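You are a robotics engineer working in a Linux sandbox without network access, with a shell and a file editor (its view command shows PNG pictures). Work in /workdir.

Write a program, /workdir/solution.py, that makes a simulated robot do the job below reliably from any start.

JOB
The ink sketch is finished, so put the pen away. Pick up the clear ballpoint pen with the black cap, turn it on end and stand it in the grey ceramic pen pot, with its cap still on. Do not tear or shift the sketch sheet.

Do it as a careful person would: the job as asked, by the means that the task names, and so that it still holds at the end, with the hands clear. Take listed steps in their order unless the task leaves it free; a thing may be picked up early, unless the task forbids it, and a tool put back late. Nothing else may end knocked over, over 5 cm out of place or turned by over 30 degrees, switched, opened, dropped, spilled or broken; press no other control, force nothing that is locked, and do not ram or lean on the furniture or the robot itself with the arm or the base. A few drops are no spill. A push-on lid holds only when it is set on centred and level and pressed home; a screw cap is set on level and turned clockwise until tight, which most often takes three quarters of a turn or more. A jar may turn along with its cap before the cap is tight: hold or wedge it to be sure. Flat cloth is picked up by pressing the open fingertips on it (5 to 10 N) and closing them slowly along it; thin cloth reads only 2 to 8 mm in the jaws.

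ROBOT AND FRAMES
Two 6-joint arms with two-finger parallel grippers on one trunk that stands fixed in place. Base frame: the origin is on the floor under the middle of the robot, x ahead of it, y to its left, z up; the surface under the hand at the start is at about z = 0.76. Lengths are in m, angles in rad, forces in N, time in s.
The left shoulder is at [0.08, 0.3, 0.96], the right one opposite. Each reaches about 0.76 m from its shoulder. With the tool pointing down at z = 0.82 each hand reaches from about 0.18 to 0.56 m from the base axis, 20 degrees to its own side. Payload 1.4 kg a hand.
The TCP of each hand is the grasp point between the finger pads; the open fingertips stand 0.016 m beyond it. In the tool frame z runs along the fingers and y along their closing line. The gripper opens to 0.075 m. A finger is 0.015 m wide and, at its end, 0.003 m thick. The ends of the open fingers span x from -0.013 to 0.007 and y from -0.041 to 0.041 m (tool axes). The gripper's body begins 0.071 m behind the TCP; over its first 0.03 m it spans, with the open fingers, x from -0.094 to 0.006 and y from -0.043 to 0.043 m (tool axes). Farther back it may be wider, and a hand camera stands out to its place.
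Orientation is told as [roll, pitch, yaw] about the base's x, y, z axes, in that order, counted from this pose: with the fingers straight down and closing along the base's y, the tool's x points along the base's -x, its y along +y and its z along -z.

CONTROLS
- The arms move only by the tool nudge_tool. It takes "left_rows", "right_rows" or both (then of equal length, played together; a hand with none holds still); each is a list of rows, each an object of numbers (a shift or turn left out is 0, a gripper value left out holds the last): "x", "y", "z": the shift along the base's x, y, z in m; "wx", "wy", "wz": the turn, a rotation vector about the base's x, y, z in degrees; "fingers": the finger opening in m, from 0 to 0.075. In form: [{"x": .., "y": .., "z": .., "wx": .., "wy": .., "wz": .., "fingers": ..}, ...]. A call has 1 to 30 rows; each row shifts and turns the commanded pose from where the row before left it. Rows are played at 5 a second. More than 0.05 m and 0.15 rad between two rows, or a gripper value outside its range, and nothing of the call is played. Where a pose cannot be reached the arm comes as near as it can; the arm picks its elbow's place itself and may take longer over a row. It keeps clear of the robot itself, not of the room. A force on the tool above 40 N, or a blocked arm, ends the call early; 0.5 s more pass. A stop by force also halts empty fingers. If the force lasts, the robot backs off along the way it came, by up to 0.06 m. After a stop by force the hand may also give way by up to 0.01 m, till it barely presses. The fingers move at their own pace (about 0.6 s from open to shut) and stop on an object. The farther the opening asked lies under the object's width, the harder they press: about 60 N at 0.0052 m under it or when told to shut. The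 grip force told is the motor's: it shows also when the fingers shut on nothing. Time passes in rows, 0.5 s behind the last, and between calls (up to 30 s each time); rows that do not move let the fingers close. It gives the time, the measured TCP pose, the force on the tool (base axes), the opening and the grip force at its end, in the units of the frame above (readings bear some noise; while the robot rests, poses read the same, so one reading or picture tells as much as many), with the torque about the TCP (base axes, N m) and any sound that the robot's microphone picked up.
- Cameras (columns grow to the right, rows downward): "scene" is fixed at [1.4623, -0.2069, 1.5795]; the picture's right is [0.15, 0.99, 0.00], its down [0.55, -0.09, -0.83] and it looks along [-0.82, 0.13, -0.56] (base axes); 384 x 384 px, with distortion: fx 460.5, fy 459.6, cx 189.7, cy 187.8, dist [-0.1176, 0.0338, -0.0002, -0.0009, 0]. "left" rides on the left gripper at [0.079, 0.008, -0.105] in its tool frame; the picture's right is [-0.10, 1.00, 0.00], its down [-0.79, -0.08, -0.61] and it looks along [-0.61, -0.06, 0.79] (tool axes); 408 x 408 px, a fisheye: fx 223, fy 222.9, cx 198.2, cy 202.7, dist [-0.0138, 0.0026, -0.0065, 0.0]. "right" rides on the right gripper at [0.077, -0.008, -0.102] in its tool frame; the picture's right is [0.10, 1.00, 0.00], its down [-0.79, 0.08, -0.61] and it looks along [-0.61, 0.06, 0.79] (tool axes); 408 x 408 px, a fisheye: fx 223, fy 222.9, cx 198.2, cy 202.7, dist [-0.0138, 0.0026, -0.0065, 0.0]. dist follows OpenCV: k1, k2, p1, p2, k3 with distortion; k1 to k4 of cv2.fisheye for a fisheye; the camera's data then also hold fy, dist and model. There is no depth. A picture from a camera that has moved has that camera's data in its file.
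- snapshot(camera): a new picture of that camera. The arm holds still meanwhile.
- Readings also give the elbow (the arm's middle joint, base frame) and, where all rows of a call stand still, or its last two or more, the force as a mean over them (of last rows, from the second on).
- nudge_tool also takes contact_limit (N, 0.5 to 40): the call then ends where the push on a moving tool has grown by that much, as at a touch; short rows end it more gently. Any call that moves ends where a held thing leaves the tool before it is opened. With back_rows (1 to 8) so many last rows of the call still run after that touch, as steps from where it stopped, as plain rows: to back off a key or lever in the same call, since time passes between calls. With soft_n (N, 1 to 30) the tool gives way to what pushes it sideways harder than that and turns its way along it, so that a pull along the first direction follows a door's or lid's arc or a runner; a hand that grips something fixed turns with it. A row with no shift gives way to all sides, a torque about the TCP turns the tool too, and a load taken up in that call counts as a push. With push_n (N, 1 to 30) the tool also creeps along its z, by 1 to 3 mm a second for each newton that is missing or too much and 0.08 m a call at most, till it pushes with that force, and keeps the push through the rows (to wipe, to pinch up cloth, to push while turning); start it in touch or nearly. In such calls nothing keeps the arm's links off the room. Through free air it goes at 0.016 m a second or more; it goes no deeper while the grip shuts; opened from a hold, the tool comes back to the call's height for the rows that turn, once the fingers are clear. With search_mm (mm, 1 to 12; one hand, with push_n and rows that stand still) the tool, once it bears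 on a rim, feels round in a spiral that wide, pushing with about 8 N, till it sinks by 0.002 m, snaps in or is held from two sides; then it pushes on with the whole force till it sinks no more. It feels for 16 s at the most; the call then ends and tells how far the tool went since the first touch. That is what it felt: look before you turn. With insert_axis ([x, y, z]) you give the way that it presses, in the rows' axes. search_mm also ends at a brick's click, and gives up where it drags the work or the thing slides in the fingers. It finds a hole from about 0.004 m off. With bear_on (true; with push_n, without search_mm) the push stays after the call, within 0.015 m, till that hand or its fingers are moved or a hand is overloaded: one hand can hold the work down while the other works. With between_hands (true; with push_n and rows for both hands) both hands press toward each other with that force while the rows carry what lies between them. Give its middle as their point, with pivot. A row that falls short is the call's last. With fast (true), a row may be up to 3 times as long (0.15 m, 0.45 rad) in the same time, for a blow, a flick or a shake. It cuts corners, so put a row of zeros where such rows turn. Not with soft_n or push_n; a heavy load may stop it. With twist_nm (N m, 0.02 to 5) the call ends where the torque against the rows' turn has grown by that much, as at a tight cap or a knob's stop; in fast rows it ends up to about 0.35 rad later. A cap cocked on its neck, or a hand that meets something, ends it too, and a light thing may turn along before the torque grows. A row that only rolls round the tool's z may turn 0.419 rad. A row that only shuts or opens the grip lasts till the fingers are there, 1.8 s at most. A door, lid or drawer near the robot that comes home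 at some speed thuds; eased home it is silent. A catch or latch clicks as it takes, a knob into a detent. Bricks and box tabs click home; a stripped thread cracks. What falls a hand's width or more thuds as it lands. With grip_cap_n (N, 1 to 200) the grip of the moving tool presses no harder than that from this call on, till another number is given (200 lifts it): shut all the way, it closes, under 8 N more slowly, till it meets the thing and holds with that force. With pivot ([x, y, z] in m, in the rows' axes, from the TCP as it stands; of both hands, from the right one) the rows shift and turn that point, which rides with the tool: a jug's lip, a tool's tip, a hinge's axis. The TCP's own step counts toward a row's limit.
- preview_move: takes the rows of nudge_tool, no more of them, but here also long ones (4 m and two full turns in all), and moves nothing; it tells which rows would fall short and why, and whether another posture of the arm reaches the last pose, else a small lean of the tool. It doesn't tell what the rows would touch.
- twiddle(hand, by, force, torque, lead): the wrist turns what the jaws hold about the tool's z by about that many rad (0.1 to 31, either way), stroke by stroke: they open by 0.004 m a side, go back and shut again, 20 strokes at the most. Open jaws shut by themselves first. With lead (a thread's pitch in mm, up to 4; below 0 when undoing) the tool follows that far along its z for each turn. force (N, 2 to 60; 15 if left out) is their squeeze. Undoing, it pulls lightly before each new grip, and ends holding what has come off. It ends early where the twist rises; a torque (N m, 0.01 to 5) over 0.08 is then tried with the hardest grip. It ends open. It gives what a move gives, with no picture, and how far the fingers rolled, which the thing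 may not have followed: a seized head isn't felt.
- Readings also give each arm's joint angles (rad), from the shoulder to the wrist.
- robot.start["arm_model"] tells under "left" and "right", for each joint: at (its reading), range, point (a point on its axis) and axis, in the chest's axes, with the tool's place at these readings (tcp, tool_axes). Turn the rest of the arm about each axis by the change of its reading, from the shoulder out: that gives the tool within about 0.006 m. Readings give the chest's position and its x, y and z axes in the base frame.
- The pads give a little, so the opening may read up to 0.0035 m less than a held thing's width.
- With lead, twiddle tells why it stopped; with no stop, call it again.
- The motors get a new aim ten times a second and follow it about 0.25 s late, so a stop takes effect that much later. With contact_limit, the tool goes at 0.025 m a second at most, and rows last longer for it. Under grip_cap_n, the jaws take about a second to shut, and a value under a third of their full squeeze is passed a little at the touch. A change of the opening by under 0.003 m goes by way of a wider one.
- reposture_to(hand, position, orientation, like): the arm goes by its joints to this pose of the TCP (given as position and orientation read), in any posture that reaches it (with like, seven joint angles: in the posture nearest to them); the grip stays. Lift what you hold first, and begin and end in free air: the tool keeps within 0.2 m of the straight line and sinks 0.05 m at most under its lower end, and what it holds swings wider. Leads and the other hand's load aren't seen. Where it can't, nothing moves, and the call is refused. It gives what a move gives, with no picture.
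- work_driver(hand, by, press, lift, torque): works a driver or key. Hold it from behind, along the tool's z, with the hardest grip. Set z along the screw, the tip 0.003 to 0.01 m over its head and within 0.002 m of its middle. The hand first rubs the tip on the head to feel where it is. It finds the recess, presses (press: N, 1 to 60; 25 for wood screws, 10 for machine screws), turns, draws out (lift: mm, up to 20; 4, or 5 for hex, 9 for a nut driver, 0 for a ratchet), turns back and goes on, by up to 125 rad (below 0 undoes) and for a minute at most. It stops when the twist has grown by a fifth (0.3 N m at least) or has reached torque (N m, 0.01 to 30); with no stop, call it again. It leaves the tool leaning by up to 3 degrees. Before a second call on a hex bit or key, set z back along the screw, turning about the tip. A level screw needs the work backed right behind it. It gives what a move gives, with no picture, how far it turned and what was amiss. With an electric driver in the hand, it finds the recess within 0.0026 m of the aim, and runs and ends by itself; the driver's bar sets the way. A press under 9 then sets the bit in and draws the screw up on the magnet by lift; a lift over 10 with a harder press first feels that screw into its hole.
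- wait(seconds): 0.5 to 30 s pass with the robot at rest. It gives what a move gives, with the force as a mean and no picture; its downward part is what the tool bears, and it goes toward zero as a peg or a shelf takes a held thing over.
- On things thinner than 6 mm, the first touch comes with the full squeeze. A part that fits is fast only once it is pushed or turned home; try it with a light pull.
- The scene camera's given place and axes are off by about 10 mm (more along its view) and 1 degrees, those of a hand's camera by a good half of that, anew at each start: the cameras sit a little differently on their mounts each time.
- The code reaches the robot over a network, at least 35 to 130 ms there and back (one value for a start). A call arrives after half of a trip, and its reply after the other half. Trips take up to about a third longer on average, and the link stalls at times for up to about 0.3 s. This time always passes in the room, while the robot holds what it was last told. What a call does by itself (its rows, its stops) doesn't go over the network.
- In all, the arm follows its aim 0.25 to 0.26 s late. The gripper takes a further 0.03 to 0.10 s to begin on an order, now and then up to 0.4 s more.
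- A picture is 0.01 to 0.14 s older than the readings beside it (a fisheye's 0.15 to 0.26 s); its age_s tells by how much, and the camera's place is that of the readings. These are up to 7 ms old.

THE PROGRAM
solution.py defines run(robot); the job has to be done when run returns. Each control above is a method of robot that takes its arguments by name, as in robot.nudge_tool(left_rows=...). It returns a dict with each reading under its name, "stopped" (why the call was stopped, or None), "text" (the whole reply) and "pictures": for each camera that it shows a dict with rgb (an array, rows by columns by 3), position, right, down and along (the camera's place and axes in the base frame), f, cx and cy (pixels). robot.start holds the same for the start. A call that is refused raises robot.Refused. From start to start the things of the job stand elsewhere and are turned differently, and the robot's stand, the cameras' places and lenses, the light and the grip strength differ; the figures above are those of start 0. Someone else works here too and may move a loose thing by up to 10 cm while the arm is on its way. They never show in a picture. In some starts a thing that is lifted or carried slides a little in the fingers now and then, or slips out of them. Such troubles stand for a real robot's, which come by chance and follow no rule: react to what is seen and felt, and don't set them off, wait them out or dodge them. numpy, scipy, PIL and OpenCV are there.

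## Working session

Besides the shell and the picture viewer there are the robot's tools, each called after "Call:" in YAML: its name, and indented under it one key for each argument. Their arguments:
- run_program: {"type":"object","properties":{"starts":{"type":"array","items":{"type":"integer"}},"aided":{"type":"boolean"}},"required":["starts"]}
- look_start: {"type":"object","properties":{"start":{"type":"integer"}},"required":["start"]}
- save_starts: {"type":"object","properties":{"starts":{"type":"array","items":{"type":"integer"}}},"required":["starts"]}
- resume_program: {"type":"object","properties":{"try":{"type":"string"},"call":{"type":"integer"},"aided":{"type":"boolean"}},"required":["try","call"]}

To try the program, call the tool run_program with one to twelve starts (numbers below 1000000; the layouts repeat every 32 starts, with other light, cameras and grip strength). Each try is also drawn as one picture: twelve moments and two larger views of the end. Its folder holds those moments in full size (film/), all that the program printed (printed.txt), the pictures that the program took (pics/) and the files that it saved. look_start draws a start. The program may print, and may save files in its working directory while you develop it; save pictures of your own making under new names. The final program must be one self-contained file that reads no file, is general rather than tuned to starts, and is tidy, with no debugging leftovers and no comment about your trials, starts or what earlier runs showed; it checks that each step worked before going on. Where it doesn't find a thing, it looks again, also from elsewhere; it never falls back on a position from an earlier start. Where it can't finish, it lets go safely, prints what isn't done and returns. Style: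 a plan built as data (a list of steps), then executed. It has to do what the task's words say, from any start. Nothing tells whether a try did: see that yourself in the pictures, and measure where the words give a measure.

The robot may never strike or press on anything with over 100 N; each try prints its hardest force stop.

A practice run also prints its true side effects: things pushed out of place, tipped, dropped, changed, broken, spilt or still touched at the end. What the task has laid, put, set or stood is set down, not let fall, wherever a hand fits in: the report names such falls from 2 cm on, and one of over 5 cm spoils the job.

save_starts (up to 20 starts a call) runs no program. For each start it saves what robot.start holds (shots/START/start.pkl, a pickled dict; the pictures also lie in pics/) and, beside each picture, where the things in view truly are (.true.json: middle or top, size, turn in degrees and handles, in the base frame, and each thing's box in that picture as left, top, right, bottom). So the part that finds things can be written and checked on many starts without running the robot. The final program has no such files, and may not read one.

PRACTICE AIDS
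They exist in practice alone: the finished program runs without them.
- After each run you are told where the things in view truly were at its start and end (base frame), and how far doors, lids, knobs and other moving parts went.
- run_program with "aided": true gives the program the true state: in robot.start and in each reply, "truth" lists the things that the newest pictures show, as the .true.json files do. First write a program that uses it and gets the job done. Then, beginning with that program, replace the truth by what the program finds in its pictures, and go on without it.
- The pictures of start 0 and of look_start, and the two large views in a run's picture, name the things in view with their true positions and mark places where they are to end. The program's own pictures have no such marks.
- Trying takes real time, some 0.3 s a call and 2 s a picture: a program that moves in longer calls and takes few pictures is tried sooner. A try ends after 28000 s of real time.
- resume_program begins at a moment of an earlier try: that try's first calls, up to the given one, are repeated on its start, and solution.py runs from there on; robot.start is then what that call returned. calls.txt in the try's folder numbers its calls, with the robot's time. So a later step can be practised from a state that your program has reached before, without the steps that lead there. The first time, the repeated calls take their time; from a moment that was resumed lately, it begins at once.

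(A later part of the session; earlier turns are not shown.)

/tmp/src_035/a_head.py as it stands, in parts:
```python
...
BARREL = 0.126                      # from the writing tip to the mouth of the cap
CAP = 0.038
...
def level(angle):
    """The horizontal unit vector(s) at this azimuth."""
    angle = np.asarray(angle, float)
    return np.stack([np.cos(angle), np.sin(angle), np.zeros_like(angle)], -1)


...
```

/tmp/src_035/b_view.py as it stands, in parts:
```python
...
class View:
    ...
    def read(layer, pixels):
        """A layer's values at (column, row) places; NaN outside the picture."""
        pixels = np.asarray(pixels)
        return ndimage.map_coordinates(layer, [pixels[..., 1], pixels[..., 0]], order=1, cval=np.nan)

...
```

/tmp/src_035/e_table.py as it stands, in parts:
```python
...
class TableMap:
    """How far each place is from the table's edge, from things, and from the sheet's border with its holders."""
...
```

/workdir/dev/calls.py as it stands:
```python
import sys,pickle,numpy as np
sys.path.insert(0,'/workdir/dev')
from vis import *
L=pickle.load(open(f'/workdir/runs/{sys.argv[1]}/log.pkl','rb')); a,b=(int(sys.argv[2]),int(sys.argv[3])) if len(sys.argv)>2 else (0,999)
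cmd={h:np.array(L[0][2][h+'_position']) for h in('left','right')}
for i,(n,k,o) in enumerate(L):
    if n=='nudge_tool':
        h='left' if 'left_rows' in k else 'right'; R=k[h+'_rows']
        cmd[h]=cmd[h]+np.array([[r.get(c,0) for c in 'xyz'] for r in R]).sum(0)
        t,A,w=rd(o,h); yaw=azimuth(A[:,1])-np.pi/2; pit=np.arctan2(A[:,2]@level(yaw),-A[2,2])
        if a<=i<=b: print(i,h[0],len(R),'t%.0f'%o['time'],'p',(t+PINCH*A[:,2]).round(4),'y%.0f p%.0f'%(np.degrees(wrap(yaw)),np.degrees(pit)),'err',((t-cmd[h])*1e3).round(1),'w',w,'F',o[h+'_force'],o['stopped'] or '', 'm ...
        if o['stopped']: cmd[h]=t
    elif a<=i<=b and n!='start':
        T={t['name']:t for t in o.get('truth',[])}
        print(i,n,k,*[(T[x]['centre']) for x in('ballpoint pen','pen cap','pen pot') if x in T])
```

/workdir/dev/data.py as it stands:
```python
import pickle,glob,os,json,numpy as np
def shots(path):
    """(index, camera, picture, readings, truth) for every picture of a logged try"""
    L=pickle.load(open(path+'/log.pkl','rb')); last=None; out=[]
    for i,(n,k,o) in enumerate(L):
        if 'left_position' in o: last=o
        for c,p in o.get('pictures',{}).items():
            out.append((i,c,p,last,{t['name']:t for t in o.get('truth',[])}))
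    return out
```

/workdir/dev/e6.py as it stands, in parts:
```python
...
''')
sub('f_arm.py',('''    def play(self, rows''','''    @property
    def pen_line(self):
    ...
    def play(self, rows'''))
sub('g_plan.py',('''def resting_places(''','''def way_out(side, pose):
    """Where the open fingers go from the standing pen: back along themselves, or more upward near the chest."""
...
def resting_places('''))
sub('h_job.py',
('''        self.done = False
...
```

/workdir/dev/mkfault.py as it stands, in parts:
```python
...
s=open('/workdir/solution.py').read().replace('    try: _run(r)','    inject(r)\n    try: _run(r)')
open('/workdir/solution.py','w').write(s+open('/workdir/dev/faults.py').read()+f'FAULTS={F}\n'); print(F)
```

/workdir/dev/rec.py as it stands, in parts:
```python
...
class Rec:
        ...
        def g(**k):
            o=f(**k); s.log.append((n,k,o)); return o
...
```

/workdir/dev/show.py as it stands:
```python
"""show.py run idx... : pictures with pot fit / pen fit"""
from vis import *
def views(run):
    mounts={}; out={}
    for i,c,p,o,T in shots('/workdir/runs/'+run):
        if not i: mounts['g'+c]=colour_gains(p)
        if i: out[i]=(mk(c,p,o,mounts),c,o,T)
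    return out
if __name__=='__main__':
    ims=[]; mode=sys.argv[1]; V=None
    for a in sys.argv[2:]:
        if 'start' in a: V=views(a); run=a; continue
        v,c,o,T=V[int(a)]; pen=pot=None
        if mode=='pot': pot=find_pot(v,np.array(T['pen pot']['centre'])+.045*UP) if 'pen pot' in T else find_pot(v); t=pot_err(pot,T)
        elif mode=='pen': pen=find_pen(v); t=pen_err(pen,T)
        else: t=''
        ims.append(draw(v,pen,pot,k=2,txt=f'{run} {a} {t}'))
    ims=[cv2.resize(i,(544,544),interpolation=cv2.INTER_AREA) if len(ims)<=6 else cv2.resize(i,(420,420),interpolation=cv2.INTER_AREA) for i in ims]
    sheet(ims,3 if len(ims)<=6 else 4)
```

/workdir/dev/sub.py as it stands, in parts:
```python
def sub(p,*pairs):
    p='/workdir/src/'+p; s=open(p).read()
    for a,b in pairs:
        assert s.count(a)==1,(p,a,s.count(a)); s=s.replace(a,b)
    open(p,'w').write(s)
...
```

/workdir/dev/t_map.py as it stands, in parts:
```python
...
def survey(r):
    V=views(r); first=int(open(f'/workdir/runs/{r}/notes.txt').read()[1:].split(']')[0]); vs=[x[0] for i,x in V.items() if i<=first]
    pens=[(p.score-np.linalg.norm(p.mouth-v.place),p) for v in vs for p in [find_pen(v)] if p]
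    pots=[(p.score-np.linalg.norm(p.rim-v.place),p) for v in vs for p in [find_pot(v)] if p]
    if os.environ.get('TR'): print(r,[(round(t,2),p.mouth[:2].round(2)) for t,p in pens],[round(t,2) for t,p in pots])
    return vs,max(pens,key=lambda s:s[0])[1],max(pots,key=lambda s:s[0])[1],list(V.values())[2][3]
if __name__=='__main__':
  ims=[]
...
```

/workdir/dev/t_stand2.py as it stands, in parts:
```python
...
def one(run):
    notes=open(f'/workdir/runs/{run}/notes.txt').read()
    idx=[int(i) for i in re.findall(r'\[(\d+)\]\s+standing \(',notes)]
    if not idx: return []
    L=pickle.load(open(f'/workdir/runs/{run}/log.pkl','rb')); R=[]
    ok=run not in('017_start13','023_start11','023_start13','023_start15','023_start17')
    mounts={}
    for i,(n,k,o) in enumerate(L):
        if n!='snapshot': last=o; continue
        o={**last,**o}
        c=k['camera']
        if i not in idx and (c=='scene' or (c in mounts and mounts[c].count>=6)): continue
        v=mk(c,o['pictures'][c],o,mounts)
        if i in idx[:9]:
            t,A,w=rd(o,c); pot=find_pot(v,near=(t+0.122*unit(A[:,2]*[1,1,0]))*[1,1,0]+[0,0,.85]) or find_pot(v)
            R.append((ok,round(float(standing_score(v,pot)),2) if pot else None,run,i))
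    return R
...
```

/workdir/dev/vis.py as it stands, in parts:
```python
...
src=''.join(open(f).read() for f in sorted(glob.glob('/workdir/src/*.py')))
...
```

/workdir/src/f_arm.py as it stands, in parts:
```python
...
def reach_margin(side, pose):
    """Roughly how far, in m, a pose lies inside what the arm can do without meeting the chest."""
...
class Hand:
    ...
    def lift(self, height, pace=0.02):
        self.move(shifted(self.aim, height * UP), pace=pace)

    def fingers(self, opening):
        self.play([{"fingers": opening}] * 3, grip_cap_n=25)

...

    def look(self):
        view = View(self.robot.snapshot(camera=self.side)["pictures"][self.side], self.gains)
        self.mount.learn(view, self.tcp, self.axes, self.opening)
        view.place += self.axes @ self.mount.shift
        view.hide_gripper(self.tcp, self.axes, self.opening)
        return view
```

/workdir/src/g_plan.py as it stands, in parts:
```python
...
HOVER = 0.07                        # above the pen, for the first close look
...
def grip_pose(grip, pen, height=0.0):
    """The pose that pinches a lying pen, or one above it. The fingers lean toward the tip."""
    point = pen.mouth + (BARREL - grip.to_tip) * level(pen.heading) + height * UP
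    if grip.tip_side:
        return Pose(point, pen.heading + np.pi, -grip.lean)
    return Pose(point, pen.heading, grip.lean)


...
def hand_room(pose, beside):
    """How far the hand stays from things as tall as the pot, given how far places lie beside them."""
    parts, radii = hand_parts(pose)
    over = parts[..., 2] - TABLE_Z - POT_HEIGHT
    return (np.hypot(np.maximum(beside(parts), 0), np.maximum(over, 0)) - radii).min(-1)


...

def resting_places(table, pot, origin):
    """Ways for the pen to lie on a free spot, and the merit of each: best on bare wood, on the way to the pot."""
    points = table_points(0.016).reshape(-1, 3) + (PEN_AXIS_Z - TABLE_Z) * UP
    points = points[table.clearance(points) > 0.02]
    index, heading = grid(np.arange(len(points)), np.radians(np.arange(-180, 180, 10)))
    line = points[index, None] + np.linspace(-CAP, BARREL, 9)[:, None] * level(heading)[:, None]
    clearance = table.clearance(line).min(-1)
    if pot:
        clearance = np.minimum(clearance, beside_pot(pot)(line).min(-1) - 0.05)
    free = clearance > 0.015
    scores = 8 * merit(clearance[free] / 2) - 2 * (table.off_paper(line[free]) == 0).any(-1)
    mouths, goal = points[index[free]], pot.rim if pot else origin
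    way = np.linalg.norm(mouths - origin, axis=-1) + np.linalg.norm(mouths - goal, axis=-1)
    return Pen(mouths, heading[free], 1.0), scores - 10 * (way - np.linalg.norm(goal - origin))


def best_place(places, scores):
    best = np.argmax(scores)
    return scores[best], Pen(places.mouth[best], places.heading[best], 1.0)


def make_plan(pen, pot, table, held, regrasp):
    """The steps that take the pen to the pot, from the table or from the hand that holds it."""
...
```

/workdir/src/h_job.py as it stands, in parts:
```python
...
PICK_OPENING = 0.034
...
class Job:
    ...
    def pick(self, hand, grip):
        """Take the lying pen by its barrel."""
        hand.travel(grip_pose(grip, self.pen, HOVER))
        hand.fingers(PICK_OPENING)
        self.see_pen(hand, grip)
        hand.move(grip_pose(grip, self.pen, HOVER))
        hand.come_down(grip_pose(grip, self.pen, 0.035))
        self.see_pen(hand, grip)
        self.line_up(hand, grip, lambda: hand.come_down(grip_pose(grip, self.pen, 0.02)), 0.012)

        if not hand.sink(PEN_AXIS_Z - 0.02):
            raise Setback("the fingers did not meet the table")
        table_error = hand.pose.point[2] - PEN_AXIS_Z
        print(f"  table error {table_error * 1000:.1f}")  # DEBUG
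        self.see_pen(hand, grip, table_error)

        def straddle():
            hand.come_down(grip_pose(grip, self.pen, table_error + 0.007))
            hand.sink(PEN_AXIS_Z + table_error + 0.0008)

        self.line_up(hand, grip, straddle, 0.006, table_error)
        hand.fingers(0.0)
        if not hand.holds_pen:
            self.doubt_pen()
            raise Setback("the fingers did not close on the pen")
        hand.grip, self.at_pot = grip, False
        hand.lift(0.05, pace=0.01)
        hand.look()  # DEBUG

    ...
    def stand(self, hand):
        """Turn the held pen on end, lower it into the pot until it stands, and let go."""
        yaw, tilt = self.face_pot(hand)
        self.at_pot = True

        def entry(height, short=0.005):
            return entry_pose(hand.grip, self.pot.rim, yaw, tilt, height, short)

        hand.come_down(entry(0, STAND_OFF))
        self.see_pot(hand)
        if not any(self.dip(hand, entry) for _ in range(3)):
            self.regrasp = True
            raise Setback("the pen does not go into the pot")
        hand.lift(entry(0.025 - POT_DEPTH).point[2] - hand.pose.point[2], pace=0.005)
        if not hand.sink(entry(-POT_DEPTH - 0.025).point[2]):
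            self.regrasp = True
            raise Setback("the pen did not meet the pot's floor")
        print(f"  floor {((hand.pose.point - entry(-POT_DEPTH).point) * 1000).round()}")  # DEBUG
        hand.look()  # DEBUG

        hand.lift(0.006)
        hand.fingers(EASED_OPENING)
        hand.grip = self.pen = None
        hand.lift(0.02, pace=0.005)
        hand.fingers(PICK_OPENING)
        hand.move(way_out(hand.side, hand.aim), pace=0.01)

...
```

View /workdir/dev/m0.png

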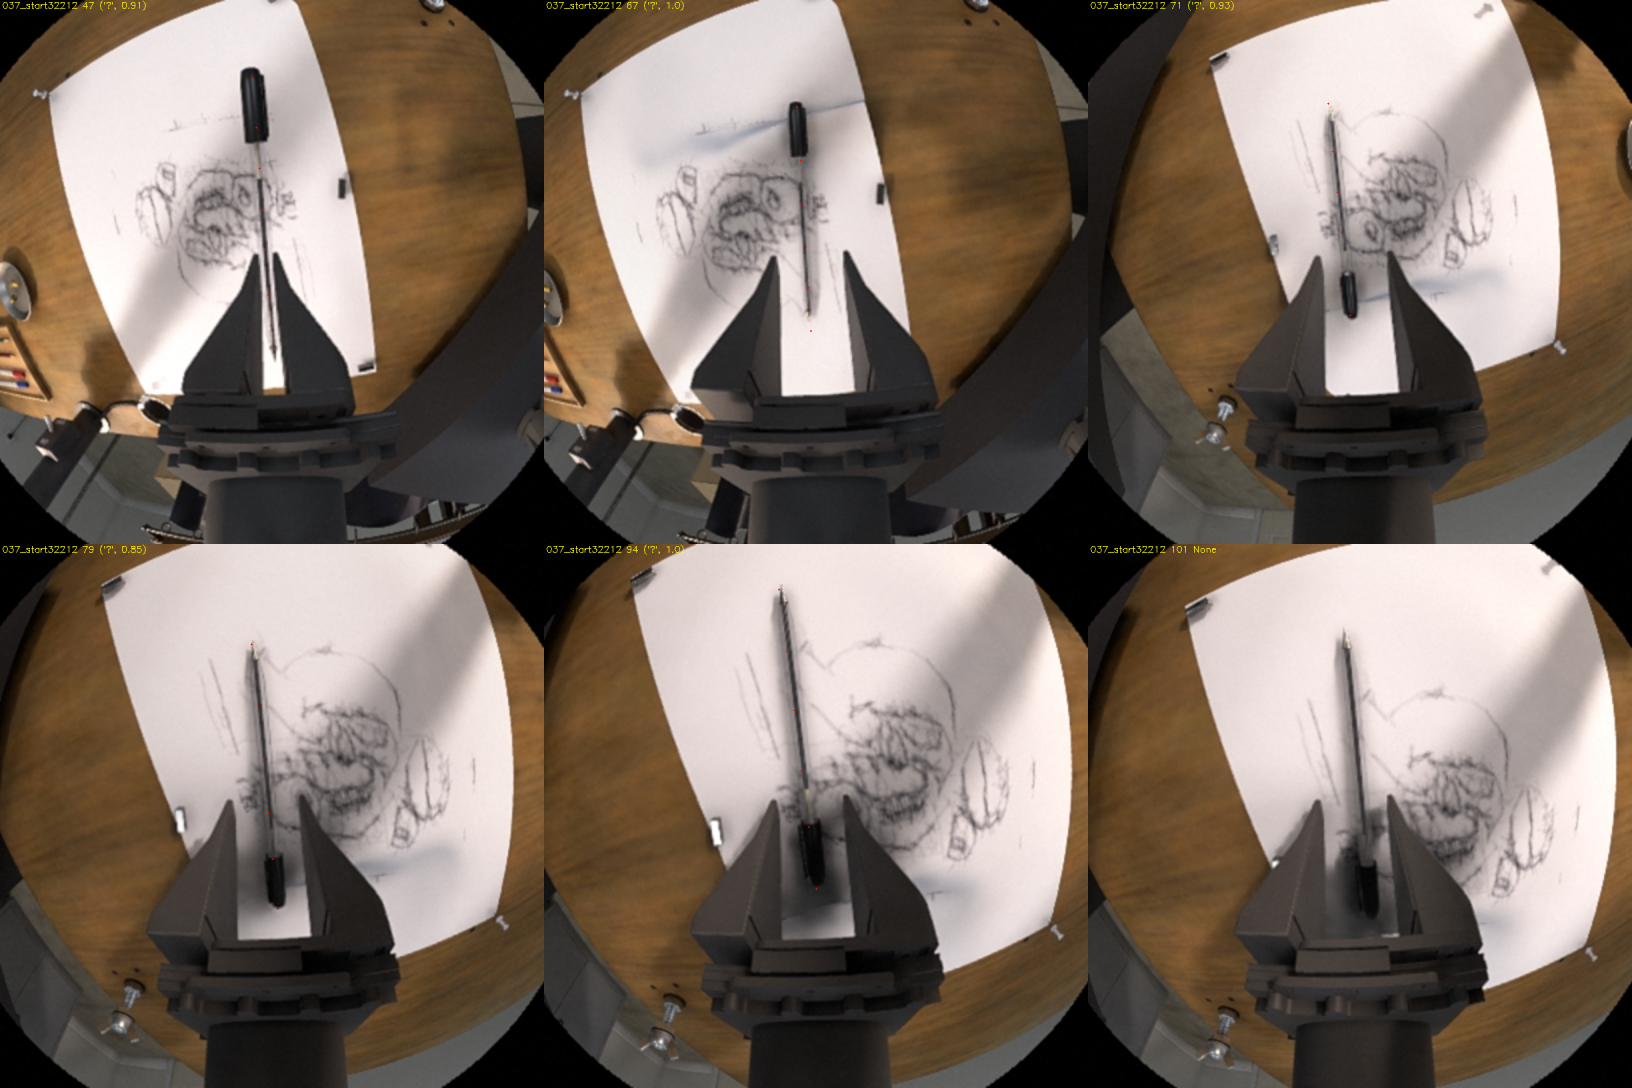

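View /workdir/dev/h.png

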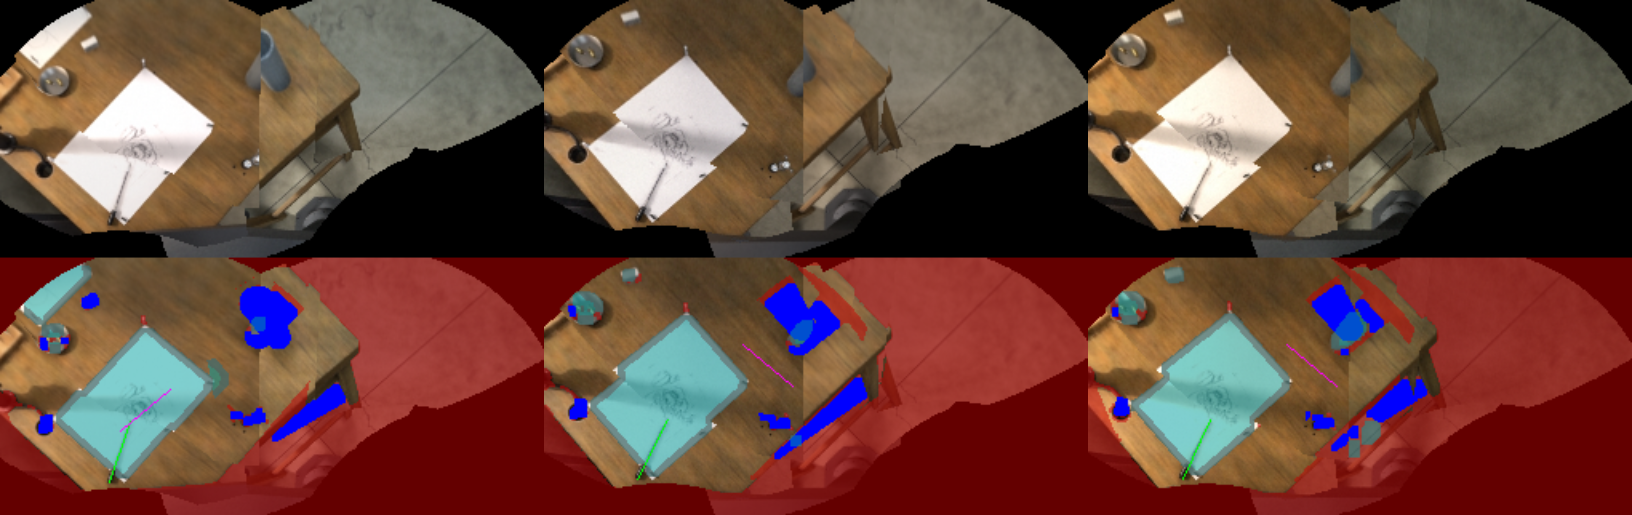

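```bash
cd /workdir/dev; cat > t_sheet.py <<'E'
import pickle,glob,numpy as np,sys,re
for f in sorted(glob.glob('/workdir/runs/*/log.pkl')):
    run=f.split('/')[-2]
    if run[:3]<'012': continue
    L=pickle.load(open(f,'rb')); S=[(i,t) for i,(n,k,o) in enumerate(L) for t in o.get('truth',[]) if t['name']=='sketch sheet']
    if not S: continue
    key=[k for k in S[0][1] if 'corner' in k][0]; c0=np.array(S[0][1][key]); d=[(np.abs(np.array(t[key])-c0).max(),t['centre'][2]-S[0][1]['centre'][2],i) for i,t in S]
    print(run,'%.0f/%.0f'%(1e3*max(x[0] for x in d),1e3*max(x[1] for x in d)),end='; ')
E
python t_sheet.py
cat > t_wood.py <<'E'
from t_map import *
import vis
from multiprocessing import Pool
def one(r):
    vs,pen,pot,T=survey(r); table=TableMap([vs[:2],vs[2:]],pen,{'left':[],'right':[]},None); out=[r[:3]+r[9:]]
    s=vis.src[vis.src.index('def resting_places'):vis.src.index('def best_place')]; last=None
    for w in (2,20):
        exec(s.replace('- 2 * (table.off','- %d * (table.off'%w),vars(vis))
        plan=make_plan(pen,pot,table,None,False); pl=plan[1].details.get('place')
        if pl is None: out.append('direct'); continue
        line=pl.mouth+np.linspace(-CAP,BARREL,9)[:,None]*level(pl.heading)
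        t='%s %s %d clear %.0f paper %.0f reach %s room %s'%([(s.side[0],g.to_tip,int(g.tip_side),round(np.degrees(g.lean))) for s in plan[:3] for g in [s.details.get('grip')] if g],pl.mouth[:2],round(np.degrees(pl.heading)),1e3*table.clearance(line).min(),1e3*table.off_paper(line).min(),[round(1e3*reach_margin(s.side,grip_pose(g,pl))) for s,g in ((plan[0],plan[0].details['grip']),(plan[2],plan[2].details['grip']))],[round(1e3*hand_room(grip_pose(s.details['grip'],pl),table.headroom)) for s in (plan[0],plan[2])])
        if t!=last: out.append('\n   ' +t if last else t)
        last=t
    return out
if __name__=='__main__':
    for o in Pool(2).map(one,sys.argv[1:]): print(*o)
E
echo; python t_wood.py $(cd ../runs; for d in 0{15,16,18,22,27,33,34,36,37}_start*; do n=${d#*start}; m=$((n%32)); if [ $m = 5 -o $m = 20 ]; then echo $d; fi; done)
```

```text
012_start13 0/0; 012_start14 0/0; 012_start15 0/0; 012_start16 0/0; 012_start17 1/1; 012_start18 0/0; 012_start19 1/1; 012_start20 0/1; 012_start3 0/0; 012_start7 0/0; 015_start1033 0/0; 015_start14 0/0; 015_start20 1/1; 015_start20052 0/0; 015_start21 0/0; 015_start22 0/0; 015_start23 0/0; 015_start5 0/0; 016_start20 1/1; 016_start2034 0/0; 016_start21 0/0; 016_start23 0/0; 016_start3011 0/0; 016_start4004 0/1; 016_start5 0/0; 016_start5002 0/0; 017_start13 0/0; 017_start14 0/0; 017_start15 0/0; 017_start16 0/0; 017_start17 0/0; 017_start20 0/1; 017_start3 0/0; 017_start7 0/1; 022_start128198 0/0; 022_start128462 0/0; 022_start15 0/0; 022_start160020 2/1; 022_start160165 0/0; 022_start19 0/0; 022_start3 0/0; 022_start7 0/0; 022_start96132 0/0; 023_start11 0/0; 023_start13 0/0; 023_start15 0/0; 023_start17 0/0; 023_start2 0/0; 023_start21 0/0; 023_start23 0/0; 023_start9 0/0; 024_start14 0/0; 024_start16 0/0; 024_start18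 0/0; 024_start19 1/1; 024_start2 0/0; 024_start21 0/0; 025_start14 0/0; 025_start16 0/0; 025_start21 0/0; 027_start776168 0/0; 027_start958636 0/0; 032_start14 0/0; 032_start3 8/4; 032_start7 0/0; 032_start958636 0/0; 036_start27 0/0; 036_start29 0/0; 036_start30 0/0; 036_start31 0/0; 036_start880005 0/0; multiprocessing.pool.RemoteTraceback: 
"""
Traceback (most recent call last):
  File "/workdir/dev/t_wood.py", line 5, in one
    vs,pen,pot,T=survey(r); table=TableMap([vs[:2],vs[2:]],pen,{'left':[],'right':[]},None); out=[r[:3]+r[9:]]
                 ~~~~~~^^^
  File "/workdir/dev/t_map.py", line 20, in survey
    return vs,max(pens,key=lambda s:s[0])[1],max(pots,key=lambda s:s[0])[1],list(V.values())[2][3]
              ~~~^^^^^^^^^^^^^^^^^^^^^^^^
ValueError: max() iterable argument is empty
"""

The above exception was the direct cause of the following exception:

Traceback (most recent call last):
  File "/workdir/dev/t_wood.py", line 17, in <module>
    for o in Pool(2).map(one,sys.argv[1:]): print(*o)
             ~~~~~~~~~~~^^^^^^^^^^^^^^^^^^
ValueError: max() iterable argument is empty
```

```bash
cd /workdir/dev; python - <<'E'
s=open('t_map.py').read()
s=s.replace("first=int(open(f'/workdir/runs/{r}/notes.txt').read()[1:].split(']')[0])","first=int(__import__('re').search(r'\\[(\\d+)\\] pick',open(f'/workdir/runs/{r}/notes.txt').read()).group(1))")
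open('t_map.py','w').write(s)
import pickle,numpy as np
for run in('032_start3','022_start160020'):
    L=pickle.load(open(f'/workdir/runs/{run}/log.pkl','rb')); S=[(i,t) for i,(n,k,o) in enumerate(L) for t in o.get('truth',[]) if t['name']=='sketch sheet']
    key=[k for k in S[0][1] if 'corner' in k][0]; c0=np.array(S[0][1][key]); print(run,[(i,round(1e3*np.abs(np.array(t[key])-c0).max())) for i,t in S])
E
grep -v 'seen' ../runs/032_start3/notes.txt | cut -c1-160 | head -24;  python t_wood.py $(cd ../runs; for d in 0{15,16,18,22,27,33,34,36,37}_start*; do n=${d#*start}; m=$((n%32)); if [ $m = 5 -o $m = 20 ]; then echo $d; fi; done)
```

```text
032_start3 [(11, 0), (12, 0), (13, 0), (14, 0), (15, 0), (16, 0), (17, 0), (18, 0), (19, 0), (20, 0), (21, 0), (22, 0), (23, 0), (24, 0), (25, 0), (26, 0), (27, 0), (28, 0), (29, 0), (30, 0), (31, 0), (32, 0), (33, 0), (34, 0), (35, 0), (36, 0), (37, 0), (38, 0), (39, 0), (40, 0), (41, 0), (42, 0), (43, 0), (44, 0), (45, 0), (46, 0), (47, 0), (48, 0), (49, 0), (50, 0), (51, 0), (52, 0), (53, 0), (54, 0), (55, 0), (56, 0), (57, 0), (58, 0), (59, 0), (60, 0), (61, 0), (62, 0), (63, 0), (64, 0), (65, 0), (66, 0), (67, 0), (68, 0), (69, 0), (70, 0), (71, 0), (72, 0), (73, 0), (74, 0), (75, 0), (76, 0), (77, 0), (78, 0), (79, 0), (80, 0), (81, 0), (82, 0), (83, 0), (84, 0), (85, 8), (86, 5)]
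022_start160020 [(0, 0), (1, 0), (2, 0), (3, 0), (4, 0), (5, 0), (6, 0), (7, 0), (8, 0), (9, 0), (10, 0), (11, 0), (12, 0), (13, 0), (14, 0), (15, 0), (16, 0), (17, 0), (18, 0), (19, 0), (20, 0), (21, 0), (22, 0), (23, 0), (24, 0), (25, 0), (26, 0), (27, 0), (28, 0), (29, 0), (30, 0), (31, 0), (32, 0), (33, 0), (34, 0), (35, 0), (36, 0), (37, 0), (38, 0), (39, 0), (40, 0), (41, 0), (42, 0), (43, 0), (44, 0), (45, 0), (46, 0), (47, 0), (48, 0), (49, 0), (50, 0), (51, 0), (52, 0), (53, 0), (54, 0), (55, 0), (56, 0), (57, 0), (58, 0), (59, 0), (60, 0), (61, 0), (62, 0), (63, 0), (64, 0), (65, 1), (66, 2), (67, 2), (68, 0), (69, 0), (70, 0), (71, 0), (72, 0), (73, 0), (74, 0), (75, 0), (76, 0), (77, 0), (78, 0), (79, 0), (80, 0), (81, 0), (82, 0), (83, 0), (84, 0), (85, 0), (86, 0), (87, 0), (88, 0), (89, 0), (90, 0), (91, 0), (92, 0), (93, 0), (94, 0), (95, 0), (96, 0), (97, 0), (98, 0), (99, 0), (100, 0), (101, 0), (102, 0), (103, 0), (104, 0), (105, 0), (106, 0), (107, 0), (108, 0), (109, 0), (110, 0), (111, 0), (112, 0), (113, 0), (114, 0), (115, 0), (116, 0), (117, 0), (118, 0), (119, 0), (120, 0), (121, 0), (122, 0), (123, 0), (124, 0), (125, 0), (126, 0), (127, 0), (128, 0), (129, 0), (130, 0), (131, 0), (132, 0), (133, 0), (134, 0), (135, 0), (136, 0), (137, 0), (138, 0), (139, 0), (140, 0), (141, 0), (142, 0), (143, 0), (144, 0), (145, 0), (146, 0), (147, 0), (148, 0), (149, 0), (150, 0), (151, 0), (152, 0), (153, 0), (154, 0), (155, 0), (156, 0), (157, 0), (158, 0), (159, 0), (160, 0)]
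[0] FAULT last
[10] pick: left hand
[10]    {'grip': Grip(to_tip=0.09, tip_side=False, lean=np.float64(0.5235987755982988))}
[33]   table error 4.8
[45] lay: left hand
[45]    {'place': Pen(mouth=array([0.384, 0.008, 0.765]), heading=np.float64(-1.0471975511965976), score=1.0)}
[45] setback: injected
[47] lay: left hand
[47]    {'place': Pen(mouth=array([0.432, 0.056, 0.765]), heading=np.float64(-1.7453292519943295), score=1.0)}
[47] setback: injected
[48] lay: left hand
[48]    {'place': Pen(mouth=array([0.432, 0.056, 0.765]), heading=np.float64(-1.7453292519943295), score=1.0)}
[48] setback: injected
[49] set_down: left hand
[49]    {}
[84]   lay error 4.6
[86] park: left hand
[86]    {}
[87] park: right hand
[87]    {}
[87] not done: the pen does not stand in the pot
01520 [('l', 0.04, 0, -10), ('l', 0.09, 1, 20)] [0.368 0.28 ] 130 clear 59 paper 0 reach [30, 81] room [92, 98] 
   [('l', 0.04, 0, -10), ('l', 0.09, 1, 20)] [0.496 0.44 ] 130 clear 45 paper 45 reach [55, 35] room [10, 24]
01520052 [('l', 0.065, 0, -20), ('l', 0.09, 1, 20)] [0.368 0.28 ] 120 clear 60 paper 0 reach [55, 88] room [79, 93] 
   [('l', 0.04, 0, -10), ('l', 0.09, 1, 20)] [0.432 0.04 ] 50 clear 26 paper 26 reach [34, 66] room [21, 10]
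0155 [('l', 0.04, 0, 0), ('l', 0.09, 1, 20)] [0.432 0.104] 40 clear 56 paper 56 reach [48, 29] room [41, 13]
01620 [('l', 0.04, 0, -10), ('l', 0.09, 1, 20)] [0.368 0.28 ] 130 clear 59 paper 0 reach [30, 81] room [92, 98] 
   [('l', 0.04, 0, -10), ('l', 0.09, 1, 20)] [0.496 0.44 ] 130 clear 45 paper 45 reach [55, 35] room [10, 27]
0165 [('l', 0.04, 0, 0), ('l', 0.09, 1, 20)] [0.432 0.104] 40 clear 56 paper 56 reach [48, 29] room [41, 13]
022160020 [('l', 0.065, 0, -20), ('l', 0.09, 1, 20)] [0.368 0.28 ] 130 clear 62 paper 0 reach [31, 81] room [99, 99] 
   [('l', 0.09, 0, -30), ('l', 0.09, 1, 20)] [0.496 0.44 ] 130 clear 45 paper 45 reach [56, 35] room [26, 27]
022160165 [('l', 0.04, 0, -10), ('l', 0.09, 1, 20)] [0.48  0.152] -130 clear 48 paper 48 reach [60, 50] room [13, 33]
033716165 [('l', 0.04, 0, 0), ('l', 0.09, 1, 20)] [0.432 0.104] 40 clear 54 paper 54 reach [48, 29] room [39, 13]
034764660 [('l', 0.065, 0, -20), ('l', 0.09, 1, 20)] [0.368 0.28 ] 130 clear 62 paper 0 reach [31, 81] room [95, 99] 
   [('l', 0.09, 0, -30), ('l', 0.09, 1, 20)] [0.48  0.456] 130 clear 45 paper 48 reach [63, 49] room [11, 35]
036880005 [('l', 0.04, 0, 0), ('l', 0.09, 1, 20)] [0.432 0.12 ] 40 clear 45 paper 45 reach [51, 25] room [50, 11]
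03732165 [('l', 0.04, 0, -10), ('l', 0.09, 1, 20)] [0.48  0.152] -130 clear 48 paper 48 reach [60, 50] room [11, 42]
03732212 [('l', 0.065, 0, -20), ('l', 0.09, 1, 20)] [0.368 0.28 ] 130 clear 62 paper 0 reach [31, 81] room [99, 103] 
   [('l', 0.04, 0, -30), ('l', 0.09, 1, 20)] [0.496 0.136] -120 clear 28 paper 28 reach [44, 46] room [9, 29]
037880005 [('l', 0.04, 0, -10), ('l', 0.09, 1, 20)] [0.48  0.152] -130 clear 48 paper 48 reach [60, 50] room [17, 44]
```

```bash
cd /workdir/dev; python - <<'E'
import pickle,numpy as np,re
for run in('012_start17','012_start19','024_start19','016_start4004','017_start7','016_start20'):
    L=pickle.load(open(f'/workdir/runs/{run}/log.pkl','rb')); S=[(i,t) for i,(n,k,o) in enumerate(L) for t in o.get('truth',[]) if t['name']=='sketch sheet']
    key=[k for k in S[0][1] if 'corner' in k][0]; c0=np.array(S[0][1][key]); D=[(i,round(1e3*np.abs(np.array(t[key])-c0).max()),round(1e3*(t['centre'][2]-.76))) for i,t in S]
    print(run,[b for a,b in zip(D,D[1:]) if a[1:]!=b[1:]],'last',D[-1],[(i,list(k.values())[0][0]['fingers']) for i,(n,k,o) in enumerate(L) if n=='nudge_tool' and 'fingers' in list(k.values())[0][0]][:5])
E
python calls.py 024_start19 28 48 | cut -c1-130
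```

```text
012_start17 [(46, 1, 1), (47, 0, 0)] last (155, 0, 0) [(12, 0.034), (46, 0.0), (69, 0.034), (74, 0.034), (103, 0.0)]
012_start19 [(46, 1, 1), (47, 0, 0)] last (162, 0, 0) [(12, 0.034), (46, 0.0), (70, 0.034), (75, 0.034), (109, 0.0)]
024_start19 [(46, 1, 1), (47, 0, 0)] last (214, 0, 0) [(12, 0.034), (46, 0.0), (69, 0.034), (74, 0.034), (110, 0.0)]
016_start4004 [(46, 0, 1), (47, 0, 0)] last (158, 0, 0) [(12, 0.034), (46, 0.0), (68, 0.034), (73, 0.034), (105, 0.0)]
017_start7 [(81, 0, 1), (82, 0, 0)] last (230, 0, 0) [(12, 0.034), (42, 0.0), (46, 0.03), (47, 0.0), (48, 0.034)]
016_start20 [(68, 1, 1), (69, 0, 0)] last (159, 0, 0) [(12, 0.034), (45, 0.0), (68, 0.034), (73, 0.034), (106, 0.0)]
28 l 2 t45 p [0.4567 0.155  0.7701] y-69 p10 err [ 2.6 -2.2  5. ] w 0.034 F [0.4, 0.2, 1.1]  m0.102
29 l 2 t46 p [0.4566 0.1551 0.7683] y-69 p10 err [ 2.5 -2.1  5.2] w 0.034 F [-0.8, -0.1, 1.4]  m0.102
30 l 2 t47 p [0.4553 0.1558 0.7662] y-69 p10 err [ 1.2 -1.4  5.1] w 0.034 F [-2.7, -0.4, 1.5]  m0.103
31 l 2 t48 p [0.4559 0.1554 0.7639] y-69 p10 err [ 1.8 -1.8  4.8] w 0.034 F [-0.3, 0.0, 1.9]  m0.104
32 l 2 t49 p [0.4559 0.1554 0.7637] y-69 p10 err [ 1.8 -1.8  6.6] w 0.034 F [-1.4, 0.1, 2.0]  m0.104
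33 l 2 t50 p [0.456  0.1554 0.7636] y-69 p10 err [ 1.9 -1.8  8.5] w 0.034 F [-2.1, 0.1, 3.5]  m0.104
34 l 2 t51 p [0.456  0.1554 0.7635] y-68 p10 err [ 1.9 -1.8 10.4] w 0.034 F [-1.5, 0.1, 3.4]  m0.104
35 l 2 t52 p [0.456  0.1554 0.7634] y-68 p10 err [ 1.9 -1.8 12.3] w 0.034 F [-1.3, 0.3, 5.7]  m0.104
36 l 2 t53 p [0.456  0.1554 0.7635] y-68 p10 err [ 1.9 -1.8  8.4] w 0.034 F [-1.9, 0.1, 4.4]  m0.104
37 snapshot {'camera': 'left'} [0.462, 0.141, 0.765] [0.435, 0.207, 0.766] [0.567, -0.259, 0.805]
38 l 3 t54 p [0.449  0.1577 0.7869] y-69 p9 err [-4.8  0.4 -8. ] w 0.034 F [0.0, -0.4, -2.2]  m0.096
39 l 2 t55 p [0.4506 0.1575 0.7885] y-69 p10 err [-4.9  0.  -6.4] w 0.034 F [-1.4, -0.3, -1.4]  m0.095
40 l 8 t57 p [0.4592 0.1547 0.77  ] y-68 p10 err [ 3.4 -2.7  5.1] w 0.034 F [-0.9, 0.1, 2.7]  m0.101
41 l 2 t58 p [0.4577 0.1552 0.7677] y-68 p10 err [ 1.9 -2.2  4.8] w 0.034 F [-0.4, -0.8, 0.7]  m0.102
42 l 2 t59 p [0.458  0.1553 0.766 ] y-69 p10 err [ 2.2 -2.1  5.1] w 0.034 F [-1.5, 0.4, 1.7]  m0.103
43 l 2 t60 p [0.4578 0.1554 0.765 ] y-68 p10 err [ 2.  -2.   5.3] w 0.034 F [0.1, -1.3, 1.2]  m0.103
44 l 2 t61 p [0.4578 0.1554 0.7638] y-69 p10 err [ 2.  -2.   4.9] w 0.034 F [-1.0, 0.8, 2.3]  m0.104
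45 snapshot {'camera': 'left'} [0.462, 0.141, 0.765] [0.434, 0.207, 0.766] [0.567, -0.259, 0.805]
46 l 3 t64 p [0.4547 0.1542 0.7629] y-69 p10 err [-0.9 -3.1  4. ] w 0.0064 F [-1.6, 0.1, 3.0]  m0.105
47 l 7 t66 p [0.4501 0.1558 0.7992] y-69 p10 err [-5.3 -1.6 -9.7] w 0.0064 F [-0.1, 0.9, -2.0]  m0.091
48 snapshot {'camera': 'left'} [0.453, 0.141, 0.8] [0.425, 0.207, 0.802] [0.567, -0.259, 0.805]
```

```bash
cd /workdir/dev; cat > e7.py <<'E'
from sub import *
sub('f_arm.py',('''    def look(self):''','''    def ease_off(self):
        """Raise the aim until the hand begins to follow, so that the fingers drag nothing along as they open."""
        borne = self.tcp[2]
        self.lift(max(self.lag, 0))
        for _ in range(8):
            if self.tcp[2] < borne + 0.0012:
                self.lift(0.002)

    def look(self):'''))
sub('h_job.py',('''        hand.fingers(PICK_OPENING)
        hand.grip, self.pen, self.regrasp = None, None, False
        hand.lift(HOVER''','''        hand.ease_off()
        hand.fingers(PICK_OPENING)
        hand.grip, self.pen, self.regrasp = None, None, False
        hand.lift(HOVER'''),('''        hand.lift(0.006)
''','''        hand.ease_off()
'''),('table_error + 0.0008','table_error + 0.0012'))
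sub('g_plan.py',('- 2 * (table.off_paper','- 4 * (table.off_paper'))
s=open('faults.py').read()
s+='''    if kind=='paper':
        oldr=resting_places
        def rp(table,pot,origin):
            P,sc=oldr(table,pot,origin); return P,sc+12*(table.off_paper(P.mouth+0.04*level(P.heading))==0)
        G['resting_places']=rp
'''
open('faults.py','w').write(s)
E
python e7.py; sed -i "s/for w in (2,20)/for w in (4,)/; s/'- 2 \* (table.off'/'- 4 * (table.off'/; s/for s in (plan\[0\],plan\[2\])\])$/for s in (plan[0],plan[2])]+[round(1e3*hand_room(grip_pose(s.details['grip'],pl),beside_pot(pot))) for s in (plan[0],plan[2])])/" t_wood.py;  python t_wood.py $(cd ../runs; for d in 0{15,16,18,22,27,33,34,36,37}_start*; do n=${d#*start}; m=$((n%32)); if [ $m = 5 -o $m = 20 ]; then echo $d; fi; done); python mkfault.py 20=paper 3=last 14=paper 7=paper
```

```text
01520 [('l', 0.04, 0, -10), ('l', 0.09, 1, 20)] [0.496 0.44 ] 130 clear 45 paper 45 reach [55, 35] room [10, 24, 379, 280]
01520052 [('l', 0.04, 0, -10), ('l', 0.09, 1, 20)] [0.432 0.04 ] 50 clear 26 paper 26 reach [34, 66] room [21, 10, 46, 34]
0155 [('l', 0.04, 0, 0), ('l', 0.09, 1, 20)] [0.432 0.104] 40 clear 56 paper 56 reach [48, 29] room [41, 13, 55, 51]
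01620 [('l', 0.04, 0, -10), ('l', 0.09, 1, 20)] [0.496 0.44 ] 130 clear 45 paper 45 reach [55, 35] room [10, 27, 378, 279]
0165 [('l', 0.04, 0, 0), ('l', 0.09, 1, 20)] [0.432 0.104] 40 clear 56 paper 56 reach [48, 29] room [41, 13, 55, 51]
022160020 [('l', 0.09, 0, -30), ('l', 0.09, 1, 20)] [0.496 0.44 ] 130 clear 45 paper 45 reach [56, 35] room [26, 27, 414, 317]
022160165 [('l', 0.04, 0, -10), ('l', 0.09, 1, 20)] [0.48  0.152] -130 clear 48 paper 48 reach [60, 50] room [13, 33, 56, 52]
033716165 [('l', 0.04, 0, 0), ('l', 0.09, 1, 20)] [0.432 0.104] 40 clear 54 paper 54 reach [48, 29] room [39, 13, 57, 37]
034764660 [('l', 0.09, 0, -30), ('l', 0.09, 1, 20)] [0.48  0.456] 130 clear 45 paper 48 reach [63, 49] room [11, 35, 400, 301]
036880005 [('l', 0.04, 0, 0), ('l', 0.09, 1, 20)] [0.432 0.12 ] 40 clear 45 paper 45 reach [51, 25] room [50, 11, 67, 38]
03732165 [('l', 0.04, 0, -10), ('l', 0.09, 1, 20)] [0.48  0.152] -130 clear 48 paper 48 reach [60, 50] room [11, 42, 52, 50]
03732212 [('l', 0.04, 0, -30), ('l', 0.09, 1, 20)] [0.496 0.136] -120 clear 28 paper 28 reach [44, 46] room [9, 29, 27, 62]
037880005 [('l', 0.04, 0, -10), ('l', 0.09, 1, 20)] [0.48  0.152] -130 clear 48 paper 48 reach [60, 50] room [17, 44, 52, 54]
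1279 solution.py
{(0.544, 0.025): 'paper', (0.526, -0.393): 'last', (0.492, -0.267): 'paper', (0.475, -0.31): 'paper'}
```

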